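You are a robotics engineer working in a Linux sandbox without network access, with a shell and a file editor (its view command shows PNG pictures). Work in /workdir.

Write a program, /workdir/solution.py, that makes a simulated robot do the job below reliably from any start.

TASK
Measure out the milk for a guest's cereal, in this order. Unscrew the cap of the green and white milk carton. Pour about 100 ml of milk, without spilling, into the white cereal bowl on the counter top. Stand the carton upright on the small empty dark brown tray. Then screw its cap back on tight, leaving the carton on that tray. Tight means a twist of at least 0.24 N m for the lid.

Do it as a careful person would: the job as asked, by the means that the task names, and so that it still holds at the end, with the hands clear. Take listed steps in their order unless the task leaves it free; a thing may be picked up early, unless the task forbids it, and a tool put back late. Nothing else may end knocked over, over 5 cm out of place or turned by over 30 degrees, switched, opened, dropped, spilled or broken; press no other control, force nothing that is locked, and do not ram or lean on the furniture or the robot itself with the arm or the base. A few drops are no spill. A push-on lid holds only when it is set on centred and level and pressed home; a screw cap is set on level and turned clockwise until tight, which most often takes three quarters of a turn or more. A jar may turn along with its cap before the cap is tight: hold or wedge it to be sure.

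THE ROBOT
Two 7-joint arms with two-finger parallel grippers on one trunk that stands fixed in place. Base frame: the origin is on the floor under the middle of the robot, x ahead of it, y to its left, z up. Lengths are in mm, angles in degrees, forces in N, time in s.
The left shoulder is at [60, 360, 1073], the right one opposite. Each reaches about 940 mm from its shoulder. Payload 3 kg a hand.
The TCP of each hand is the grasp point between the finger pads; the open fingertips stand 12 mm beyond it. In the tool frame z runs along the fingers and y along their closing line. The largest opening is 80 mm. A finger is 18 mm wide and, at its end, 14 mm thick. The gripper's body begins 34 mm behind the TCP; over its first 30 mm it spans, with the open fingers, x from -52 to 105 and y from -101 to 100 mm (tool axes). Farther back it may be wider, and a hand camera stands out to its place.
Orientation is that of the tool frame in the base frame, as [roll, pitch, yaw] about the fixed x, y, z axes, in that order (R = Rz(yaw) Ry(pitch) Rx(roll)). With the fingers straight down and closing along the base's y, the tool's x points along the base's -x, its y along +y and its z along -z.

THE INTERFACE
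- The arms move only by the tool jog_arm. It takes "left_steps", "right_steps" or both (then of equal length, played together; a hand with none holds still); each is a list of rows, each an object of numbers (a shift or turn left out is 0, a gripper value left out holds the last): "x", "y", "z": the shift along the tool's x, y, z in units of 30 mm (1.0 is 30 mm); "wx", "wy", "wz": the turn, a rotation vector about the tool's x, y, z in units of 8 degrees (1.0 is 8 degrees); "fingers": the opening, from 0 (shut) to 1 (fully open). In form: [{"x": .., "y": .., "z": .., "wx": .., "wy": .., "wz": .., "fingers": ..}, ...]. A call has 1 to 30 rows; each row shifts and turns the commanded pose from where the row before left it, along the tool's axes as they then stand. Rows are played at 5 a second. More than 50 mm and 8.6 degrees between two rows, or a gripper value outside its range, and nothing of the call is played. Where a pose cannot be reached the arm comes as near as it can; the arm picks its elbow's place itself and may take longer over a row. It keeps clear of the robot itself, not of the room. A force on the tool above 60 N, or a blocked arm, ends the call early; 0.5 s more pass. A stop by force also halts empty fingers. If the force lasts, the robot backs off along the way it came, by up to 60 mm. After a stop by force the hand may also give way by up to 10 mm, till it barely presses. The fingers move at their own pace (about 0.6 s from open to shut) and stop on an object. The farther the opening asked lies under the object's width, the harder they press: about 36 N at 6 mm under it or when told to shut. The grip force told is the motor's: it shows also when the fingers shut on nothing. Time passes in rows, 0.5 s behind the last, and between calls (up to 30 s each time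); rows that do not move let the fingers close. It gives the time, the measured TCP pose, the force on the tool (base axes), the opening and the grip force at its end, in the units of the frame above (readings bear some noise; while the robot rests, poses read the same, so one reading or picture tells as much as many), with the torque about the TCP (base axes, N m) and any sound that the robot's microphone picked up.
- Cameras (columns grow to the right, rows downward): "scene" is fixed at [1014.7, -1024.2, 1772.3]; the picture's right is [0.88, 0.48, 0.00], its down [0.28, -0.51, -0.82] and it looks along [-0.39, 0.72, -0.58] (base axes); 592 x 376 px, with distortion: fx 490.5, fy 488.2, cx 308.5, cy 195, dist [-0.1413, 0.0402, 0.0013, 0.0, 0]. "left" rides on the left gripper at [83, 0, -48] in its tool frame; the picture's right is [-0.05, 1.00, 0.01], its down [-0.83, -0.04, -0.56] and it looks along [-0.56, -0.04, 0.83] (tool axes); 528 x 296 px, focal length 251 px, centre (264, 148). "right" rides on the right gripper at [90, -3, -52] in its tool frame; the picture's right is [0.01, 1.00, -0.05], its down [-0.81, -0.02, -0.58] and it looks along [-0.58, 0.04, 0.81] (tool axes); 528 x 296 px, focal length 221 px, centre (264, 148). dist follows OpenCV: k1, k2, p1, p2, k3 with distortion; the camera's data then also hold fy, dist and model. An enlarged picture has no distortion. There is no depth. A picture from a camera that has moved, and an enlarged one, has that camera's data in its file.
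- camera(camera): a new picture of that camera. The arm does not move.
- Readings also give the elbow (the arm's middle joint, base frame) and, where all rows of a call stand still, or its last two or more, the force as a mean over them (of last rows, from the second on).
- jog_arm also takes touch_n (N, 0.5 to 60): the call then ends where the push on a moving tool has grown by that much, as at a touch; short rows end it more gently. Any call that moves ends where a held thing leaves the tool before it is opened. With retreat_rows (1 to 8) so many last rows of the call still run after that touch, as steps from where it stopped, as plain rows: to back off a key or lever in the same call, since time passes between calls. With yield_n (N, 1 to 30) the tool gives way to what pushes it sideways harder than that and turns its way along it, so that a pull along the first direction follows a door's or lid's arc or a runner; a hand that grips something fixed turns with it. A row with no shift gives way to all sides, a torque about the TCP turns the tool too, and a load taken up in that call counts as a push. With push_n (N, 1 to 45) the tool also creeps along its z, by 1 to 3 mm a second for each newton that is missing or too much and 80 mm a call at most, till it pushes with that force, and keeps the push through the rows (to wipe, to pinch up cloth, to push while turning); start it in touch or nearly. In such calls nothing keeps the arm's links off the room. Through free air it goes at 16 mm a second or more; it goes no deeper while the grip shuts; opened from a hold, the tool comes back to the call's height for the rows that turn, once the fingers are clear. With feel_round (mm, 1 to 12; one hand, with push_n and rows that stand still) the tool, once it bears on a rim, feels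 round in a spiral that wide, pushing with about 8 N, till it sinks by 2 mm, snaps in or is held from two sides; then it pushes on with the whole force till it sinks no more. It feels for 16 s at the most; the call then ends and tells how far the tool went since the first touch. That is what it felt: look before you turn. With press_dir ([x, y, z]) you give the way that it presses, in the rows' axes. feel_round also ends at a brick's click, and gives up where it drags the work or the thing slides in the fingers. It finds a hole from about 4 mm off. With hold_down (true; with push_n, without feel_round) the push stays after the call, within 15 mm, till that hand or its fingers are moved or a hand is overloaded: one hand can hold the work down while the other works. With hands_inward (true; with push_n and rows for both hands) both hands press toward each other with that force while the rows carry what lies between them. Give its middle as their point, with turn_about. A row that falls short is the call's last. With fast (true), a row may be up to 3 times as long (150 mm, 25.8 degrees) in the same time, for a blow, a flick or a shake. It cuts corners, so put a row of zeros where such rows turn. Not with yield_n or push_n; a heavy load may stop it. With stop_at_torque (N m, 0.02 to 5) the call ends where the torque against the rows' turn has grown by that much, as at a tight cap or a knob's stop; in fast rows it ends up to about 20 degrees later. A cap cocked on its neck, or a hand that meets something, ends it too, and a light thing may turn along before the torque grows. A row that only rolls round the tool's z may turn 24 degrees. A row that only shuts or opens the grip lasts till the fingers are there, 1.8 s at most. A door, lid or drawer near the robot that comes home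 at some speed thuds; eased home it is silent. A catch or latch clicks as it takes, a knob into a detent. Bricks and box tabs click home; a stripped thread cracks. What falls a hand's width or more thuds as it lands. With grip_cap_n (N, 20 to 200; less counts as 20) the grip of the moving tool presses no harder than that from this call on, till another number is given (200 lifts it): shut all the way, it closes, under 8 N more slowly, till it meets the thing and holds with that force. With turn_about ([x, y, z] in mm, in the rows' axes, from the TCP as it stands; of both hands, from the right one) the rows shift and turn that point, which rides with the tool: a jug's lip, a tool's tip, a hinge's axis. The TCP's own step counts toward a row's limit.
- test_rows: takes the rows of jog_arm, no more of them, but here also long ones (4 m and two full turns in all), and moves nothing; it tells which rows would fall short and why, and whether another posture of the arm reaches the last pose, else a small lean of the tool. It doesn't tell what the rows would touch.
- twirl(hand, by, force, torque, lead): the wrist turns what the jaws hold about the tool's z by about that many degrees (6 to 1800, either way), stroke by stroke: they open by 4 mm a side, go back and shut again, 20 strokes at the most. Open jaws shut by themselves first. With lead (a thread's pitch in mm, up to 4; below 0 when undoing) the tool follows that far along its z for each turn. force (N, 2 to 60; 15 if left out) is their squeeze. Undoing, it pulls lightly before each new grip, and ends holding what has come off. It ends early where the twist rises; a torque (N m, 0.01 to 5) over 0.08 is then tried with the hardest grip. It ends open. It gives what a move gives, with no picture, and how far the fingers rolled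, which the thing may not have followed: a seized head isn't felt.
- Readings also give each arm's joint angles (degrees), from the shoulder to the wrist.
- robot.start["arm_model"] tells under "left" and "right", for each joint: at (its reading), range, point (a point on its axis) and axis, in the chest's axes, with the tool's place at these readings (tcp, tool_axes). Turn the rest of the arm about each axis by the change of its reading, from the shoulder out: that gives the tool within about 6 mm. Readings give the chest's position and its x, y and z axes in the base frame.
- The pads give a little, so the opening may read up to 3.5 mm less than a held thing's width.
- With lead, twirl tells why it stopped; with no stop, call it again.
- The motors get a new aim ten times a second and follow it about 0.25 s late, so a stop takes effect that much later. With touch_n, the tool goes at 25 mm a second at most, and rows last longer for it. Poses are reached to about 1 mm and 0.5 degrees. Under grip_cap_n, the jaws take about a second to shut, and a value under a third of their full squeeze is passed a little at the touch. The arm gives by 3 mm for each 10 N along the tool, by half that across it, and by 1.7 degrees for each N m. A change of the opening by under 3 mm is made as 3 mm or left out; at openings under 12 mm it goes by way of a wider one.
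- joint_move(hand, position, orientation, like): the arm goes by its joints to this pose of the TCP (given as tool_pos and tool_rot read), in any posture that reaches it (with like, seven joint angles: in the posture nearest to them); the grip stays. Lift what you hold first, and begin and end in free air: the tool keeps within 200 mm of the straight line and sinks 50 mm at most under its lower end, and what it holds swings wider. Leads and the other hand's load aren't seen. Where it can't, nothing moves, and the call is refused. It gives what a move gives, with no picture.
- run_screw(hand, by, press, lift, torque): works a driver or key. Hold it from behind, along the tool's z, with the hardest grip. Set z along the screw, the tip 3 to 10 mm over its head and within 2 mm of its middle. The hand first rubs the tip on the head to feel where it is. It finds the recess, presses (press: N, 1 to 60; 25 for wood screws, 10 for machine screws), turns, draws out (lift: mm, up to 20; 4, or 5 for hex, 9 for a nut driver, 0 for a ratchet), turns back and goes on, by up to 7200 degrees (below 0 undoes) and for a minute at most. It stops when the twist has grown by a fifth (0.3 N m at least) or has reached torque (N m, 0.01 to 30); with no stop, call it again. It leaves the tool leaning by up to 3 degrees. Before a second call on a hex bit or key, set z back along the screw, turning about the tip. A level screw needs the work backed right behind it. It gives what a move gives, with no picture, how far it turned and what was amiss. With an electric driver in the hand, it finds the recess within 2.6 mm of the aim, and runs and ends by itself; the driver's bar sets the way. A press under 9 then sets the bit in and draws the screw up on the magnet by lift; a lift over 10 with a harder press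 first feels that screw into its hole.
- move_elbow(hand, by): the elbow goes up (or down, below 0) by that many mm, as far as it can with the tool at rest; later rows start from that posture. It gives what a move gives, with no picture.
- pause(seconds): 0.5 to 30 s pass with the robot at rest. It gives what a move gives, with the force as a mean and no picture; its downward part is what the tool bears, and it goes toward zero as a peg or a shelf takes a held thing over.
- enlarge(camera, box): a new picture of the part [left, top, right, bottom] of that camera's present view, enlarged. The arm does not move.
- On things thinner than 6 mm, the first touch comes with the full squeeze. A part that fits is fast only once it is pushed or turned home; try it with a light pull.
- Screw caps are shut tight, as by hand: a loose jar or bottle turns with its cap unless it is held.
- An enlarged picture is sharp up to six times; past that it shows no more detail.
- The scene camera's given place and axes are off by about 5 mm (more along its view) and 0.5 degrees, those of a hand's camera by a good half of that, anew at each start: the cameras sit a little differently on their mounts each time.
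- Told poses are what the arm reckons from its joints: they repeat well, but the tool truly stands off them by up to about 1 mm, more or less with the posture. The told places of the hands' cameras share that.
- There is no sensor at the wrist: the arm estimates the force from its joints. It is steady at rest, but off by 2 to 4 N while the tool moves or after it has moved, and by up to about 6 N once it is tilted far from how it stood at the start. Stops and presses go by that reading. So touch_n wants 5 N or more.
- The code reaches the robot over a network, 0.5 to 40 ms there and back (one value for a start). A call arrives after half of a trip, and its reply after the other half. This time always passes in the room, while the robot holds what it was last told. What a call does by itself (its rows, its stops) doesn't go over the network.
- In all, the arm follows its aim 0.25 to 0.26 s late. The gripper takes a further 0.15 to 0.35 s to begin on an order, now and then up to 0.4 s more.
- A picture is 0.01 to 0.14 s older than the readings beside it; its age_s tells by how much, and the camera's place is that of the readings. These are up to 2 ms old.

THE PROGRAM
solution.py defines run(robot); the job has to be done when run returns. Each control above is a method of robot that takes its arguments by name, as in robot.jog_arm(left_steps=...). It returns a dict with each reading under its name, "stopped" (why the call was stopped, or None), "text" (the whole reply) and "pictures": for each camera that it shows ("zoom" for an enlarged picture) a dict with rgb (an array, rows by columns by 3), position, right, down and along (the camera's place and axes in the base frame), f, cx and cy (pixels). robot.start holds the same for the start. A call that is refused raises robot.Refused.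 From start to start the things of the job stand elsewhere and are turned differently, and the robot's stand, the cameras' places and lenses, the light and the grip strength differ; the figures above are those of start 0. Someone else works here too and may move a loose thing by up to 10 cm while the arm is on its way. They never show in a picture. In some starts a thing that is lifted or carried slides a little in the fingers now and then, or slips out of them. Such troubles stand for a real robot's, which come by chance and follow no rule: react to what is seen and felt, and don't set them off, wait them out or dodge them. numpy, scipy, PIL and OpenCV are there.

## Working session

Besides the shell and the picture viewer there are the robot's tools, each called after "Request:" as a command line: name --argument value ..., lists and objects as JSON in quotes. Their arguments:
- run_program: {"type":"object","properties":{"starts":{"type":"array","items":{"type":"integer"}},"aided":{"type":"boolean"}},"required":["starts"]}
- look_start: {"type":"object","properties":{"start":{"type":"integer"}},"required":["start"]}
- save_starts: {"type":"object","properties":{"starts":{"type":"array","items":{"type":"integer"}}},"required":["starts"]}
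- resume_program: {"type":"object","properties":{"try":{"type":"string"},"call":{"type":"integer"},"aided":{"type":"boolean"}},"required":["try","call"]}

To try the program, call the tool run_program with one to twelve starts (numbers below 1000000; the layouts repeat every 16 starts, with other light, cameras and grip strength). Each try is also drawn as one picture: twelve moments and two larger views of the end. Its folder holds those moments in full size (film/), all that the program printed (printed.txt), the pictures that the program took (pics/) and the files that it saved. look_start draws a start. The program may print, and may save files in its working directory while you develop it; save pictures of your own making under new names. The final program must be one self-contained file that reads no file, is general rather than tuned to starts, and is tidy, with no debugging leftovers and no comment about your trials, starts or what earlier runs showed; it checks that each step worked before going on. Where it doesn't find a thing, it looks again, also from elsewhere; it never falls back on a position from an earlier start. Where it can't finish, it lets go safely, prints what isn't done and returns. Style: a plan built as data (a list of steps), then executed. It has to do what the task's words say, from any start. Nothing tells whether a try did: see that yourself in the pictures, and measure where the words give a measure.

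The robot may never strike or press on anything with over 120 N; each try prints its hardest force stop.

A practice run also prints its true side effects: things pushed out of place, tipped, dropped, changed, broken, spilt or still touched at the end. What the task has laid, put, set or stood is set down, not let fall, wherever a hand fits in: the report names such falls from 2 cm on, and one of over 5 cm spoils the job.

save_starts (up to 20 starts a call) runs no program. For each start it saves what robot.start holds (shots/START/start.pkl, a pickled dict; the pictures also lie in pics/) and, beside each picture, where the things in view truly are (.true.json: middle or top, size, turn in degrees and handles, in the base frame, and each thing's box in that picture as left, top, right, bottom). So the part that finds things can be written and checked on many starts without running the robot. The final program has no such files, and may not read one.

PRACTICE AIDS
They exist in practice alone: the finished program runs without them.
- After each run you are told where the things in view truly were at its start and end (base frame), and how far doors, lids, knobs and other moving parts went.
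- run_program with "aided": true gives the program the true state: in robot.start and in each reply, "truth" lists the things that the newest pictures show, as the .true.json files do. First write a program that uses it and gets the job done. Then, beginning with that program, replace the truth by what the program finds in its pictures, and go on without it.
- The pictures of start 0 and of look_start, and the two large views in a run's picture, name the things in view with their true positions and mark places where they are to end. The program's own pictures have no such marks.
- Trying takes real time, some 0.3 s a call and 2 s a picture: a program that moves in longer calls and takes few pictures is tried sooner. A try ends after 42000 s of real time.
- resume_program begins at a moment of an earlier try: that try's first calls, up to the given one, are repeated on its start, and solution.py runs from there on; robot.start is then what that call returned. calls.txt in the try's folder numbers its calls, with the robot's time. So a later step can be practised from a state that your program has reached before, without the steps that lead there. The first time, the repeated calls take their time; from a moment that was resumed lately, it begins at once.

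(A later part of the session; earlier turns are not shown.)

Request:
run_program --starts '[640010,640013,640014,640015,77002,77005,77006,77007,412000,412004,412006,412009]'

```text
start 640010: the program ran to its end; ended at 192 s after 129 calls; force stops 0; side effects: none; picture: runs/024_start640010/film.png
truly, at the start (base frame, mm): milk carton middle [522.0, -121.0, 1006.0], turned -96.0 degrees; cereal bowl middle [773.0, -134.0, 919.0], turned -70.0 degrees; bill tray middle [537.0, 229.0, 896.0], turned -86.0 degrees; lid middle [522.0, -121.0, 1121.0], turned -96.0 degrees; single dispenser knob middle [918.0, -400.0, 1082.0], turned to -0.0 degrees (shut 0.0, open 360.0)
truly, at the end (base frame, mm): milk carton middle [548.0, 230.0, 1010.0], turned -86.0 degrees; cereal bowl middle [773.0, -134.0, 919.0], turned -70.0 degrees; bill tray middle [537.0, 229.0, 896.0], turned -86.0 degrees; lid middle [548.0, 230.0, 1125.0], turned -58.0 degrees; breakfast plate middle [554.0, 232.0, 775.0], turned 14.0 degrees; butter portion middle [694.0, 346.0, 902.0], turned 164.0 degrees; breakfast plate middle [554.0, 232.0, 766.0], turned -134.0 degrees; butter portion middle [732.0, 292.0, 913.0], turned -132.0 degrees; butter portion middle [673.0, 403.0, 902.0], turned 21.0 degrees; breakfast plate middle [555.0, 232.0, 758.0], turned -159.0 degrees; butter portion middle [732.0, 292.0, 902.0], turned -55.0 degrees; breakfast plate middle [554.0, 232.0, 749.0], turned -92.0 degrees; butter tray middle [725.0, 371.0, 906.0], turned -67.0 degrees; butter portion middle [650.0, 469.0, 902.0], turned 146.0 degrees; butter portion middle [744.0, 379.0, 925.0], turned -75.0 degrees; butter portion middle [744.0, 379.0, 913.0], turned -76.0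 degrees
truly, parts that move: single dispenser knob turns from 0 (shut) to 360 (open) degrees: -0 at the start, -0 to -0 on the way, -0 at the end; left dispenser knob turns from 0 (shut) to 360 (open) degrees: 0 at the start, 0 to 0 on the way, 0 at the end; right dispenser knob turns from 0 (shut) to 360 (open) degrees: 0 at the start, 0 to 0 on the way, 0 at the end
Done, with about 93 ml of milk in the bowl.

start 640013: the program ran to its end; ended at 216 s after 126 calls; force stops 0; side effects: none; picture: runs/024_start640013/film.png
truly, at the start (base frame, mm): milk carton middle [572.0, -123.0, 1000.0], turned -60.0 degrees; cereal bowl middle [624.0, -423.0, 911.0], turned 49.0 degrees; bill tray middle [580.0, 108.0, 889.0], turned -101.0 degrees; lid middle [572.0, -123.0, 1114.0], turned -60.0 degrees; butter portion middle [728.0, 245.0, 894.0], turned 34.0 degrees; butter portion middle [691.0, 305.0, 894.0], turned 159.0 degrees
truly, at the end (base frame, mm): milk carton middle [583.0, 111.0, 1004.0], turned -11.0 degrees; cereal bowl middle [624.0, -423.0, 911.0], turned 49.0 degrees; bill tray middle [580.0, 108.0, 889.0], turned -101.0 degrees; lid middle [583.0, 111.0, 1118.0], turned 48.0 degrees; butter portion middle [728.0, 245.0, 894.0], turned 34.0 degrees; butter portion middle [691.0, 305.0, 894.0], turned 159.0 degrees; breakfast plate middle [595.0, 95.0, 768.0], turned -75.0 degrees; butter portion middle [761.0, 195.0, 894.0], turned 177.0 degrees; butter tray middle [786.0, 226.0, 899.0], turned -54.0 degrees; butter portion middle [810.0, 150.0, 905.0], turned -119.0 degrees; butter portion middle [767.0, 293.0, 905.0], turned -107.0 degrees; butter portion middle [802.0, 237.0, 916.0], turned -62.0 degrees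; butter portion middle [810.0, 150.0, 894.0], turned -42.0 degrees; butter portion middle [767.0, 293.0, 894.0], turned 129.0 degrees; butter portion middle [802.0, 237.0, 905.0], turned -63.0 degrees; butter portion middle [802.0, 237.0, 894.0], turned 131.0 degrees
truly, parts that move: single dispenser knob turns from 0 (shut) to 360 (open) degrees: -0 at the start, -0 to -0 on the way, -0 at the end
Done, with about 100 ml of milk in the bowl.

start 640014: the program ran to its end; ended at 206 s after 135 calls; force stops 0; side effects: none; picture: runs/024_start640014/film.png
truly, at the start (base frame, mm): milk carton middle [586.0, -74.0, 999.0], turned 22.0 degrees; cereal bowl middle [679.0, -300.0, 912.0], turned -163.0 degrees; bill tray middle [591.0, 99.0, 889.0], turned -100.0 degrees; lid middle [586.0, -74.0, 1114.0], turned 22.0 degrees
truly, at the end (base frame, mm): milk carton middle [595.0, 101.0, 1003.0], turned 80.0 degrees; cereal bowl middle [679.0, -300.0, 912.0], turned -163.0 degrees; bill tray middle [591.0, 98.0, 889.0], turned -100.0 degrees; lid middle [595.0, 101.0, 1118.0], turned 136.0 degrees; butter portion middle [758.0, 164.0, 906.0], turned -169.0 degrees; butter portion middle [758.0, 164.0, 894.0], turned -92.0 degrees; butter portion middle [760.0, 230.0, 894.0], turned 128.0 degrees; butter portion middle [790.0, 105.0, 894.0], turned -4.0 degrees; butter portion middle [815.0, 165.0, 894.0], turned -137.0 degrees; butter tray middle [800.0, 231.0, 899.0], turned -103.0 degrees; butter portion middle [777.0, 288.0, 894.0], turned -16.0 degrees; butter portion middle [819.0, 226.0, 917.0], turned -112.0 degrees; butter portion middle [819.0, 226.0, 906.0], turned -113.0 degrees; butter portion middle [819.0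, 226.0, 894.0], turned 81.0 degrees; butter portion middle [839.0, 288.0, 906.0], turned -157.0 degrees; butter portion middle [839.0, 288.0, 894.0], turned 80.0 degrees
truly, parts that move: single dispenser knob turns from 0 (shut) to 360 (open) degrees: -0 at the start, -0 to -0 on the way, -0 at the end
Done, with about 114 ml of milk in the bowl.

start 640015: the program ran to its end; ended at 199 s after 129 calls; force stops 0; side effects: none; picture: runs/024_start640015/film.png
truly, at the start (base frame, mm): milk carton middle [569.0, -48.0, 987.0], turned 44.0 degrees; cereal bowl middle [641.0, -233.0, 899.0], turned 25.0 degrees; bill tray middle [598.0, 138.0, 877.0], turned -101.0 degrees; lid middle [569.0, -48.0, 1102.0], turned 44.0 degrees; butter portion middle [773.0, 244.0, 883.0], turned 149.0 degrees; butter portion middle [767.0, 304.0, 883.0], turned 6.0 degrees; butter portion middle [795.0, 182.0, 894.0], turned -147.0 degrees; butter portion middle [829.0, 262.0, 905.0], turned -90.0 degrees; butter portion middle [795.0, 182.0, 882.0], turned -70.0 degrees
truly, at the end (base frame, mm): milk carton middle [599.0, 139.0, 991.0], turned 79.0 degrees; cereal bowl middle [641.0, -233.0, 899.0], turned 25.0 degrees; bill tray middle [598.0, 138.0, 877.0], turned -101.0 degrees; lid middle [599.0, 139.0, 1106.0], turned 150.0 degrees; butter portion middle [773.0, 244.0, 883.0], turned 149.0 degrees; butter portion middle [795.0, 182.0, 894.0], turned -147.0 degrees; butter portion middle [795.0, 182.0, 882.0], turned -70.0 degrees; butter portion middle [767.0, 304.0, 883.0], turned 6.0 degrees; butter tray middle [809.0, 260.0, 887.0], turned -82.0 degrees; butter portion middle [829.0, 262.0, 905.0], turned -90.0 degrees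; butter portion middle [829.0, 262.0, 894.0], turned -91.0 degrees; butter portion middle [762.0, 374.0, 883.0], turned 131.0 degrees; butter portion middle [829.0, 262.0, 882.0], turned 102.0 degrees; butter portion middle [846.0, 139.0, 883.0], turned 17.0 degrees; butter portion middle [847.0, 204.0, 883.0], turned -116.0 degrees; butter portion middle [825.0, 327.0, 894.0], turned -135.0 degrees
Done, with about 101 ml of milk in the bowl.

start 77002: the program ran to its end; ended at 214 s after 128 calls; force stops 0; side effects: none; picture: runs/024_start77002/film.png
truly, at the start (base frame, mm): milk carton middle [522.0, -121.0, 1006.0], turned -96.0 degrees; cereal bowl middle [773.0, -134.0, 919.0], turned -70.0 degrees; bill tray middle [537.0, 229.0, 896.0], turned -86.0 degrees; lid middle [522.0, -121.0, 1121.0], turned -96.0 degrees
truly, at the end (base frame, mm): milk carton middle [538.0, 233.0, 1010.0], turned -87.0 degrees; cereal bowl middle [773.0, -134.0, 919.0], turned -70.0 degrees; bill tray middle [537.0, 229.0, 896.0], turned -86.0 degrees; lid middle [538.0, 233.0, 1125.0], turned 24.0 degrees; breakfast plate middle [554.0, 232.0, 775.0], turned 14.0 degrees; butter portion middle [694.0, 346.0, 902.0], turned 164.0 degrees; butter portion middle [732.0, 292.0, 913.0], turned -132.0 degrees; butter portion middle [673.0, 403.0, 902.0], turned 21.0 degrees; butter portion middle [732.0, 292.0, 902.0], turned -55.0 degrees; butter tray middle [725.0, 371.0, 906.0], turned -67.0 degrees; butter portion middle [650.0, 469.0, 902.0], turned 146.0 degrees; butter portion middle [744.0, 379.0, 925.0], turned -75.0 degrees; butter portion middle [744.0, 379.0, 913.0], turned -76.0 degrees; butter portion middle [744.0, 379.0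, 902.0], turned 118.0 degrees; butter portion middle [722.0, 440.0, 913.0], turned -120.0 degrees; butter portion middle [777.0, 328.0, 902.0], turned -101.0 degrees
truly, parts that move: left dispenser knob turns from 0 (shut) to 360 (open) degrees: 0 at the start, 0 to 0 on the way, 0 at the end; single dispenser knob turns from 0 (shut) to 360 (open) degrees: -0 at the start, -0 to -0 on the way, -0 at the end; right dispenser knob turns from 0 (shut) to 360 (open) degrees: 0 at the start, 0 to 0 on the way, 0 at the end
Done, with about 104 ml of milk in the bowl.

start 77005: the program ran to its end; ended at 211 s after 125 calls; force stops 0; side effects: none; picture: runs/024_start77005/film.png
truly, at the start (base frame, mm): milk carton middle [572.0, -123.0, 1000.0], turned -60.0 degrees; cereal bowl middle [624.0, -423.0, 911.0], turned 49.0 degrees; bill tray middle [580.0, 109.0, 889.0], turned -101.0 degrees; lid middle [572.0, -123.0, 1114.0], turned -60.0 degrees; hopper lid middle [786.0, -83.0, 909.0], turned -122.0 degrees; butter portion middle [761.0, 195.0, 894.0], turned 177.0 degrees; butter portion middle [810.0, 150.0, 905.0], turned -119.0 degrees; butter portion middle [728.0, 245.0, 894.0], turned 34.0 degrees; hopper lid middle [786.0, -83.0, 893.0], turned -122.0 degrees; butter portion middle [810.0, 150.0, 894.0], turned -42.0 degrees; butter portion middle [802.0, 238.0, 916.0], turned -62.0 degrees; butter tray middle [786.0, 226.0, 899.0], turned -54.0 degrees; butter portion middle [802.0, 238.0, 905.0], turned -63.0 degrees; butter portion middle [690.0, 305.0, 894.0], turned 159.0 degrees
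truly, at the end (base frame, mm): milk carton middle [585.0, 111.0, 1004.0], turned -10.0 degrees; cereal bowl middle [624.0, -423.0, 911.0], turned 49.0 degrees; bill tray middle [580.0, 107.0, 889.0], turned -101.0 degrees; lid middle [585.0, 111.0, 1118.0], turned 49.0 degrees; butter portion middle [728.0, 245.0, 894.0], turned 34.0 degrees; butter portion middle [690.0, 305.0, 894.0], turned 159.0 degrees; breakfast plate middle [595.0, 95.0, 768.0], turned -75.0 degrees; butter portion middle [761.0, 195.0, 894.0], turned 177.0 degrees; butter tray middle [786.0, 226.0, 899.0], turned -54.0 degrees; butter portion middle [810.0, 150.0, 905.0], turned -119.0 degrees; butter portion middle [767.0, 293.0, 905.0], turned -107.0 degrees; butter portion middle [802.0, 238.0, 916.0], turned -62.0 degrees; butter portion middle [810.0, 150.0, 894.0], turned -42.0 degrees; butter portion middle [767.0, 293.0, 894.0], turned 129.0 degrees; butter portion middle [802.0, 238.0, 905.0], turned -63.0 degrees; butter portion middle [802.0, 238.0, 894.0], turned 131.0 degrees
truly, parts that move: single dispenser knob turns from 0 (shut) to 360 (open) degrees: -0 at the start, -0 to -0 on the way, -0 at the end
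Done, with about 95 ml of milk in the bowl.

start 77006: the program ran to its end; ended at 197 s after 133 calls; force stops 0; side effects: none; picture: runs/024_start77006/film.png
truly, at the start (base frame, mm): milk carton middle [586.0, -74.0, 999.0], turned 22.0 degrees; cereal bowl middle [679.0, -300.0, 912.0], turned -163.0 degrees; bill tray middle [591.0, 99.0, 889.0], turned -100.0 degrees; lid middle [586.0, -74.0, 1114.0], turned 22.0 degrees; single cereal hopper middle [956.0, -544.0, 1220.0], turned -73.0 degrees
truly, at the end (base frame, mm): milk carton middle [593.0, 103.0, 1003.0], turned 80.0 degrees; cereal bowl middle [679.0, -300.0, 912.0], turned -163.0 degrees; bill tray middle [591.0, 99.0, 889.0], turned -100.0 degrees; lid middle [593.0, 103.0, 1118.0], turned 129.0 degrees; butter portion middle [758.0, 164.0, 906.0], turned -169.0 degrees; butter portion middle [758.0, 164.0, 894.0], turned -92.0 degrees; butter portion middle [760.0, 230.0, 894.0], turned 128.0 degrees; butter portion middle [790.0, 105.0, 894.0], turned -4.0 degrees; butter portion middle [815.0, 165.0, 894.0], turned -137.0 degrees; butter tray middle [800.0, 231.0, 899.0], turned -103.0 degrees; butter portion middle [777.0, 288.0, 894.0], turned -16.0 degrees; butter portion middle [819.0, 226.0, 917.0], turned -112.0 degrees; butter portion middle [819.0, 226.0, 906.0], turned -113.0 degrees; butter portion middle [819.0, 226.0, 894.0], turned 81.0 degrees; butter portion middle [839.0, 288.0, 906.0], turned -157.0 degrees; butter portion middle [839.0, 288.0, 894.0], turned 80.0 degrees
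truly, parts that move: single dispenser knob turns from 0 (shut) to 360 (open) degrees: -0 at the start, -0 to -0 on the way, -0 at the end
Done, with about 108 ml of milk in the bowl.

start 77007: the program ran to its end; ended at 207 s after 133 calls; force stops 0; side effects: none; picture: runs/024_start77007/film.png
truly, at the start (base frame, mm): milk carton middle [569.0, -48.0, 987.0], turned 44.0 degrees; cereal bowl middle [641.0, -233.0, 899.0], turned 25.0 degrees; bill tray middle [598.0, 138.0, 877.0], turned -101.0 degrees; lid middle [569.0, -48.0, 1102.0], turned 44.0 degrees; butter portion middle [795.0, 182.0, 894.0], turned -147.0 degrees; butter portion middle [773.0, 244.0, 883.0], turned 149.0 degrees; butter portion middle [829.0, 262.0, 905.0], turned -90.0 degrees; butter portion middle [795.0, 182.0, 882.0], turned -70.0 degrees; butter portion middle [767.0, 304.0, 883.0], turned 6.0 degrees; butter portion middle [829.0, 262.0, 894.0], turned -91.0 degrees; butter tray middle [809.0, 260.0, 887.0], turned -82.0 degrees; butter portion middle [829.0, 262.0, 882.0], turned 102.0 degrees; butter portion middle [825.0, 327.0, 894.0], turned -135.0 degrees; butter portion middle [762.0, 374.0, 883.0], turned 131.0 degrees; butter portion middle [847.0, 204.0, 883.0], turned -116.0 degrees; butter portion middle [846.0, 139.0, 883.0], turned 17.0 degrees
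truly, at the end (base frame, mm): milk carton middle [601.0, 136.0, 991.0], turned 79.0 degrees; cereal bowl middle [641.0, -233.0, 899.0], turned 25.0 degrees; bill tray middle [597.0, 138.0, 877.0], turned -101.0 degrees; lid middle [601.0, 136.0, 1106.0], turned 161.0 degrees; butter portion middle [773.0, 244.0, 883.0], turned 149.0 degrees; butter portion middle [795.0, 182.0, 894.0], turned -147.0 degrees; butter portion middle [795.0, 182.0, 882.0], turned -70.0 degrees; butter portion middle [767.0, 304.0, 883.0], turned 6.0 degrees; butter tray middle [809.0, 260.0, 887.0], turned -82.0 degrees; butter portion middle [829.0, 262.0, 905.0], turned -90.0 degrees; butter portion middle [829.0, 262.0, 894.0], turned -91.0 degrees; butter portion middle [762.0, 374.0, 883.0], turned 131.0 degrees; butter portion middle [829.0, 262.0, 882.0], turned 102.0 degrees; butter portion middle [846.0, 139.0, 883.0], turned 17.0 degrees; butter portion middle [847.0, 204.0, 883.0], turned -116.0 degrees; butter portion middle [825.0, 327.0, 894.0], turned -135.0 degrees
Done, with about 107 ml of milk in the bowl.

start 412000: the program ran to its end; ended at 210 s after 128 calls; force stops 0; side effects: none; picture: runs/024_start412000/film.png
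truly, at the start (base frame, mm): milk carton middle [582.0, -146.0, 1000.0], turned -30.0 degrees; cereal bowl middle [772.0, -278.0, 913.0], turned 79.0 degrees; bill tray middle [554.0, 214.0, 890.0], turned -77.0 degrees; lid middle [582.0, -146.0, 1115.0], turned -30.0 degrees
truly, at the end (base frame, mm): milk carton middle [555.0, 214.0, 1004.0], turned 13.0 degrees; cereal bowl middle [772.0, -278.0, 913.0], turned 79.0 degrees; bill tray middle [554.0, 214.0, 890.0], turned -77.0 degrees; lid middle [555.0, 214.0, 1119.0], turned 94.0 degrees; breakfast plate middle [565.0, 211.0, 769.0], turned 6.0 degrees; butter portion middle [751.0, 285.0, 907.0], turned -144.0 degrees; butter portion middle [751.0, 285.0, 896.0], turned -67.0 degrees; butter portion middle [726.0, 346.0, 896.0], turned 153.0 degrees; butter portion middle [716.0, 405.0, 896.0], turned 9.0 degrees; butter tray middle [761.0, 363.0, 900.0], turned -78.0 degrees; butter portion middle [806.0, 245.0, 896.0], turned 21.0 degrees; butter portion middle [780.0, 367.0, 919.0], turned -87.0 degrees; breakfast plate middle [570.0, -95.0, 828.0], turned 43.0 degrees; butter portion middle [780.0, 367.0, 907.0], turned -88.0 degrees; butter portion middle [802.0, 311.0, 896.0], turned -112.0 degrees; hopper lid middle [790.0, 24.0, 910.0], turned -49.0 degrees
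truly, parts that move: single dispenser knob turns from 0 (shut) to 360 (open) degrees: -0 at the start, -0 to -0 on the way, -0 at the end; left dispenser knob turns from 0 (shut) to 360 (open) degrees: 0 at the start, 0 to 0 on the way, 0 at the end; right dispenser knob turns from 0 (shut) to 360 (open) degrees: 0 at the start, 0 to 0 on the way, 0 at the end
Done, with about 99 ml of milk in the bowl.

start 412004: the program ran to its end; ended at 181 s after 120 calls; force stops 0; side effects: none; picture: runs/024_start412004/film.png
truly, at the start (base frame, mm): milk carton middle [569.0, -93.0, 989.0], turned -26.0 degrees; cereal bowl middle [613.0, -272.0, 900.0], turned -101.0 degrees; bill tray middle [607.0, 57.0, 880.0], turned -170.0 degrees; lid middle [569.0, -93.0, 1104.0], turned -26.0 degrees; single dispenser knob middle [910.0, -393.0, 1065.0], turned to -0.0 degrees (shut 0.0, open 360.0); single cereal hopper middle [970.0, -367.0, 1210.0], turned -66.0 degrees; butter portion middle [745.0, 308.0, 895.0], turned -116.0 degrees; butter portion middle [694.0, 350.0, 884.0], turned -180.0 degrees; butter portion middle [745.0, 308.0, 884.0], turned -39.0 degrees; butter portion middle [659.0, 399.0, 884.0], turned 37.0 degrees
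truly, at the end (base frame, mm): milk carton middle [607.0, 56.0, 995.0], turned 10.0 degrees; cereal bowl middle [613.0, -272.0, 900.0], turned -101.0 degrees; bill tray middle [608.0, 57.0, 880.0], turned -170.0 degrees; lid middle [605.0, 56.0, 1109.0], turned 76.0 degrees; breakfast plate middle [550.0, -101.0, 817.0], turned -17.0 degrees; breakfast plate middle [551.0, -101.0, 808.0], turned -170.0 degrees; breakfast plate middle [551.0, -101.0, 800.0], turned -94.0 degrees; breakfast plate middle [551.0, -101.0, 791.0], turned 11.0 degrees; breakfast plate middle [550.0, -101.0, 783.0], turned -151.0 degrees; breakfast plate middle [551.0, -101.0, 775.0], turned -124.0 degrees; breakfast plate middle [551.0, -101.0, 766.0], turned 52.0 degrees; breakfast plate middle [551.0, -101.0, 758.0], turned -54.0 degrees; breakfast plate middle [551.0, -102.0, 749.0], turned 33.0 degrees; breakfast plate middle [551.0, -102.0, 741.0], turned -170.0 degrees; breakfast plate middle [551.0, -101.0, 732.0], turned -61.0 degrees; hopper lid middle [855.0, 130.0, 899.0], turned -86.0 degrees
truly, parts that move: single dispenser knob turns from 0 (shut) to 360 (open) degrees: -0 at the start, -0 to -0 on the way, -0 at the end
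Done, with about 93 ml of milk in the bowl.

start 412006: the program ran to its end; ended at 183 s after 126 calls; force stops 0; side effects: none; picture: runs/024_start412006/film.png
truly, at the start (base frame, mm): milk carton middle [518.0, -52.0, 994.0], turned 36.0 degrees; cereal bowl middle [701.0, -19.0, 907.0], turned 179.0 degrees; bill tray middle [549.0, 172.0, 883.0], turned 95.0 degrees; lid middle [518.0, -52.0, 1108.0], turned 36.0 degrees
truly, at the end (base frame, mm): milk carton middle [552.0, 176.0, 998.0], turned 95.0 degrees; cereal bowl middle [701.0, -19.0, 907.0], turned 179.0 degrees; bill tray middle [549.0, 172.0, 883.0], turned 95.0 degrees; lid middle [552.0, 176.0, 1112.0], turned 151.0 degrees; butter portion middle [765.0, 260.0, 900.0], turned -140.0 degrees; butter portion middle [734.0, 319.0, 889.0], turned 157.0 degrees; butter portion middle [765.0, 260.0, 889.0], turned -62.0 degrees; butter portion middle [721.0, 378.0, 889.0], turned 14.0 degrees; butter tray middle [768.0, 339.0, 893.0], turned -74.0 degrees; butter portion middle [788.0, 345.0, 911.0], turned -83.0 degrees; butter portion middle [822.0, 224.0, 889.0], turned 25.0 degrees; butter portion middle [788.0, 345.0, 900.0], turned -84.0 degrees; butter portion middle [707.0, 446.0, 889.0], turned 139.0 degrees; butter portion middle [788.0, 345.0, 889.0], turned 110.0 degrees; butter portion middle [814.0, 290.0, 889.0], turned -108.0 degrees; butter portion middle [775.0, 408.0, 900.0], turned -127.0 degrees
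Done, with about 97 ml of milk in the bowl.

start 412009: the program ran to its end; ended at 221 s after 138 calls; force stops 0; side effects: none; picture: runs/024_start412009/film.png
truly, at the start (base frame, mm): milk carton middle [727.0, -88.0, 994.0], turned -93.0 degrees; cereal bowl middle [780.0, -283.0, 906.0], turned -119.0 degrees; bill tray middle [636.0, 68.0, 883.0], turned -101.0 degrees; lid middle [721.0, -88.0, 1109.0], turned -93.0 degrees
truly, at the end (base frame, mm): milk carton middle [635.0, 73.0, 997.0], turned -104.0 degrees; cereal bowl middle [780.0, -283.0, 906.0], turned -119.0 degrees; bill tray middle [636.0, 68.0, 883.0], turned -101.0 degrees; lid middle [635.0, 73.0, 1112.0], turned 7.0 degrees; butter portion middle [823.0, 193.0, 900.0], turned -156.0 degrees; butter portion middle [823.0, 193.0, 888.0], turned -79.0 degrees; breakfast plate middle [707.0, 130.0, 762.0], turned -60.0 degrees; breakfast plate middle [707.0, 130.0, 753.0], turned 152.0 degrees; butter portion middle [811.0, 258.0, 888.0], turned 140.0 degrees; breakfast plate middle [707.0, 129.0, 745.0], turned 127.0 degrees; butter portion middle [867.0, 142.0, 888.0], turned 9.0 degrees; breakfast plate middle [707.0, 130.0, 736.0], turned -166.0 degrees; butter portion middle [814.0, 318.0, 888.0], turned -3.0 degrees; butter portion middle [878.0, 207.0, 888.0], turned -124.0 degrees; butter tray middle [849.0, 267.0, 893.0], turned -91.0 degrees; butter portion middle [869.0, 267.0, 912.0], turned -99.0 degrees
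truly, parts that move: single dispenser knob turns from 0 (shut) to 360 (open) degrees: -0 at the start, -0 to -0 on the way, -0 at the end
Done, with about 104 ml of milk in the bowl.
```

```bash
cd /workdir && md5sum solution.py /tmp/final_023.py && python3 dev/t_final.py 024
```

```text
2378e7c72759bf352968a2cd94169e2f  solution.py
2378e7c72759bf352968a2cd94169e2f  /tmp/final_023.py
412000 ml 95/0.63 twirls [(32, 33), (119, 27)] long [(118, 17)] joint moves 1 pauses 4
412004 ml 92/0.48 twirls [(31, 32), (111, 27)] long [] joint moves 1 pauses 4
412006 ml 89/0.46 twirls [(31, 33), (117, 28)] long [] joint moves 1 pauses 4
412009 ml 106/0.60 twirls [(40, 42), (129, 27)] long [] joint moves 1 pauses 4
640010 ml 90/0.56 twirls [(32, 32), (120, 28)] long [] joint moves 1 pauses 4
640013 ml 105/0.25 twirls [(32, 43), (117, 27)] long [(116, 17)] joint moves 1 pauses 4
640014 ml 106/0.37 twirls [(31, 33), (126, 27)] long [(125, 17)] joint moves 1 pauses 4
640015 ml 105/0.76 twirls [(32, 41), (120, 27)] long [] joint moves 1 pauses 4
77002 ml 100/0.22 twirls [(32, 39), (119, 27)] long [(118, 17)] joint moves 1 pauses 4
77005 ml 96/0.39 twirls [(32, 35), (116, 30)] long [(115, 17)] joint moves 1 pauses 4
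77006 ml 108/0.49 twirls [(32, 42), (124, 27)] long [] joint moves 1 pauses 4
77007 ml 94/0.35 twirls [(32, 34), (124, 28)] long [(123, 17)] joint moves 1 pauses 4
```

View /workdir/pics/m1.png

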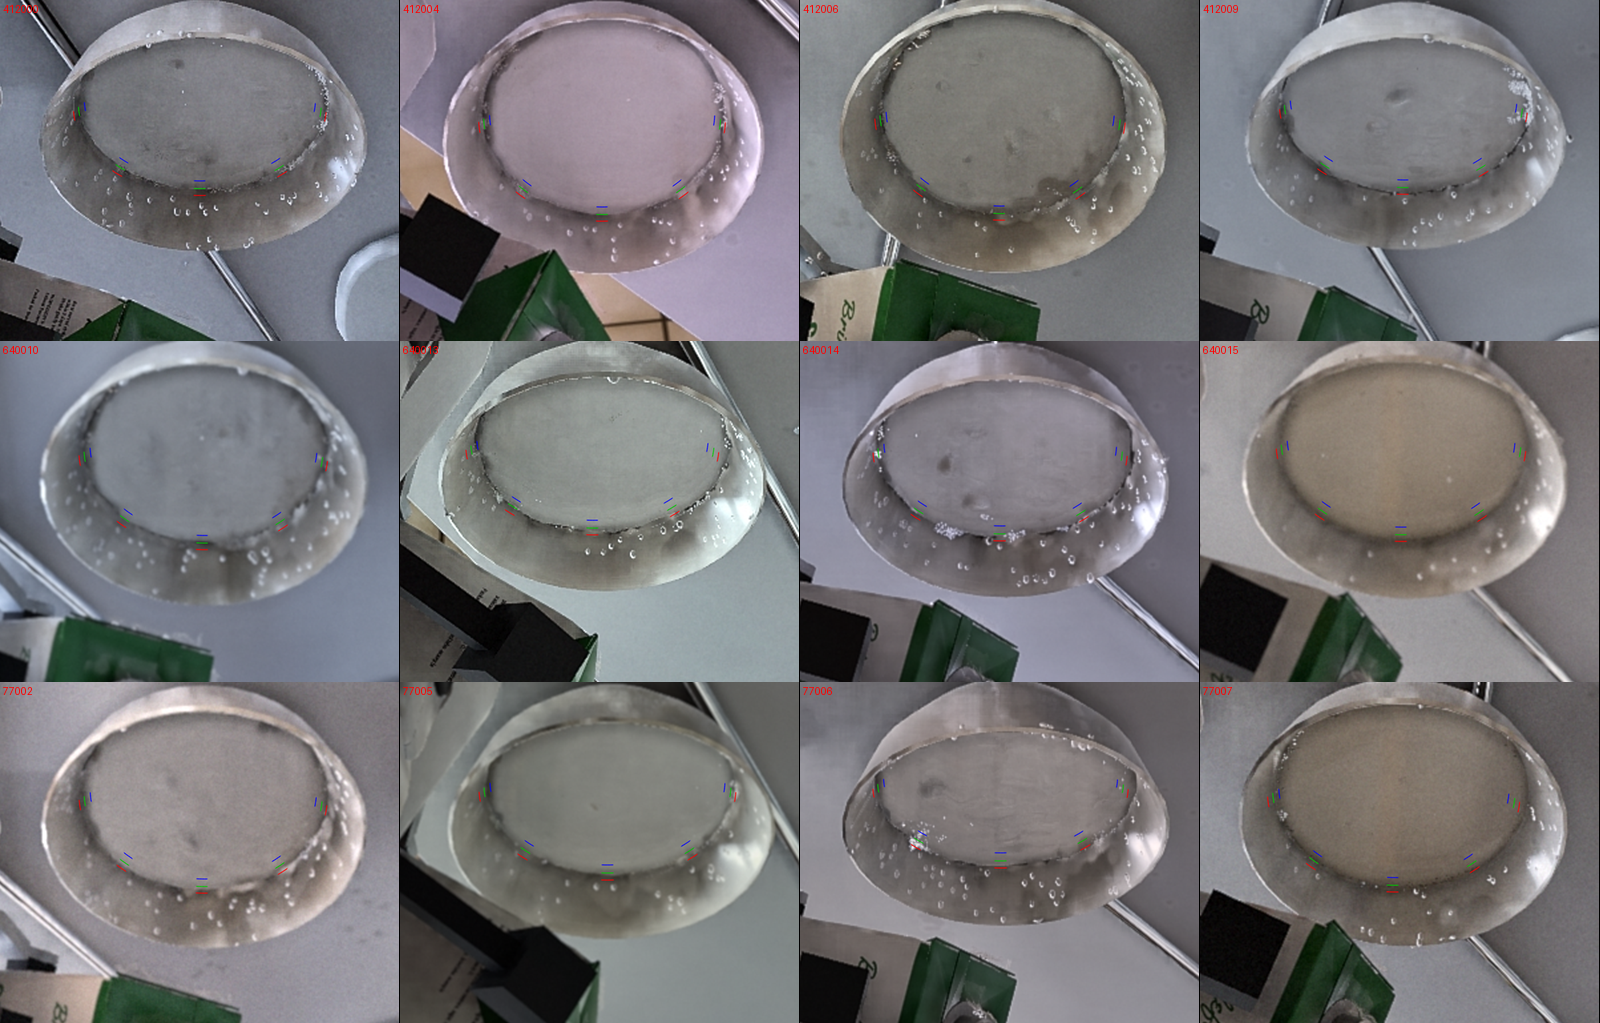

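View /workdir/pics/m.png

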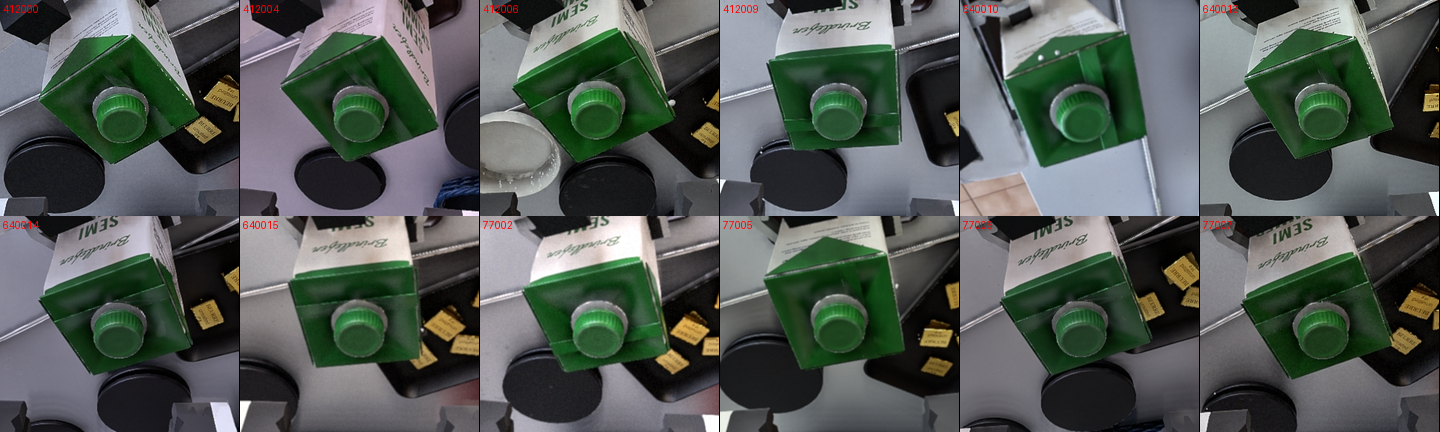

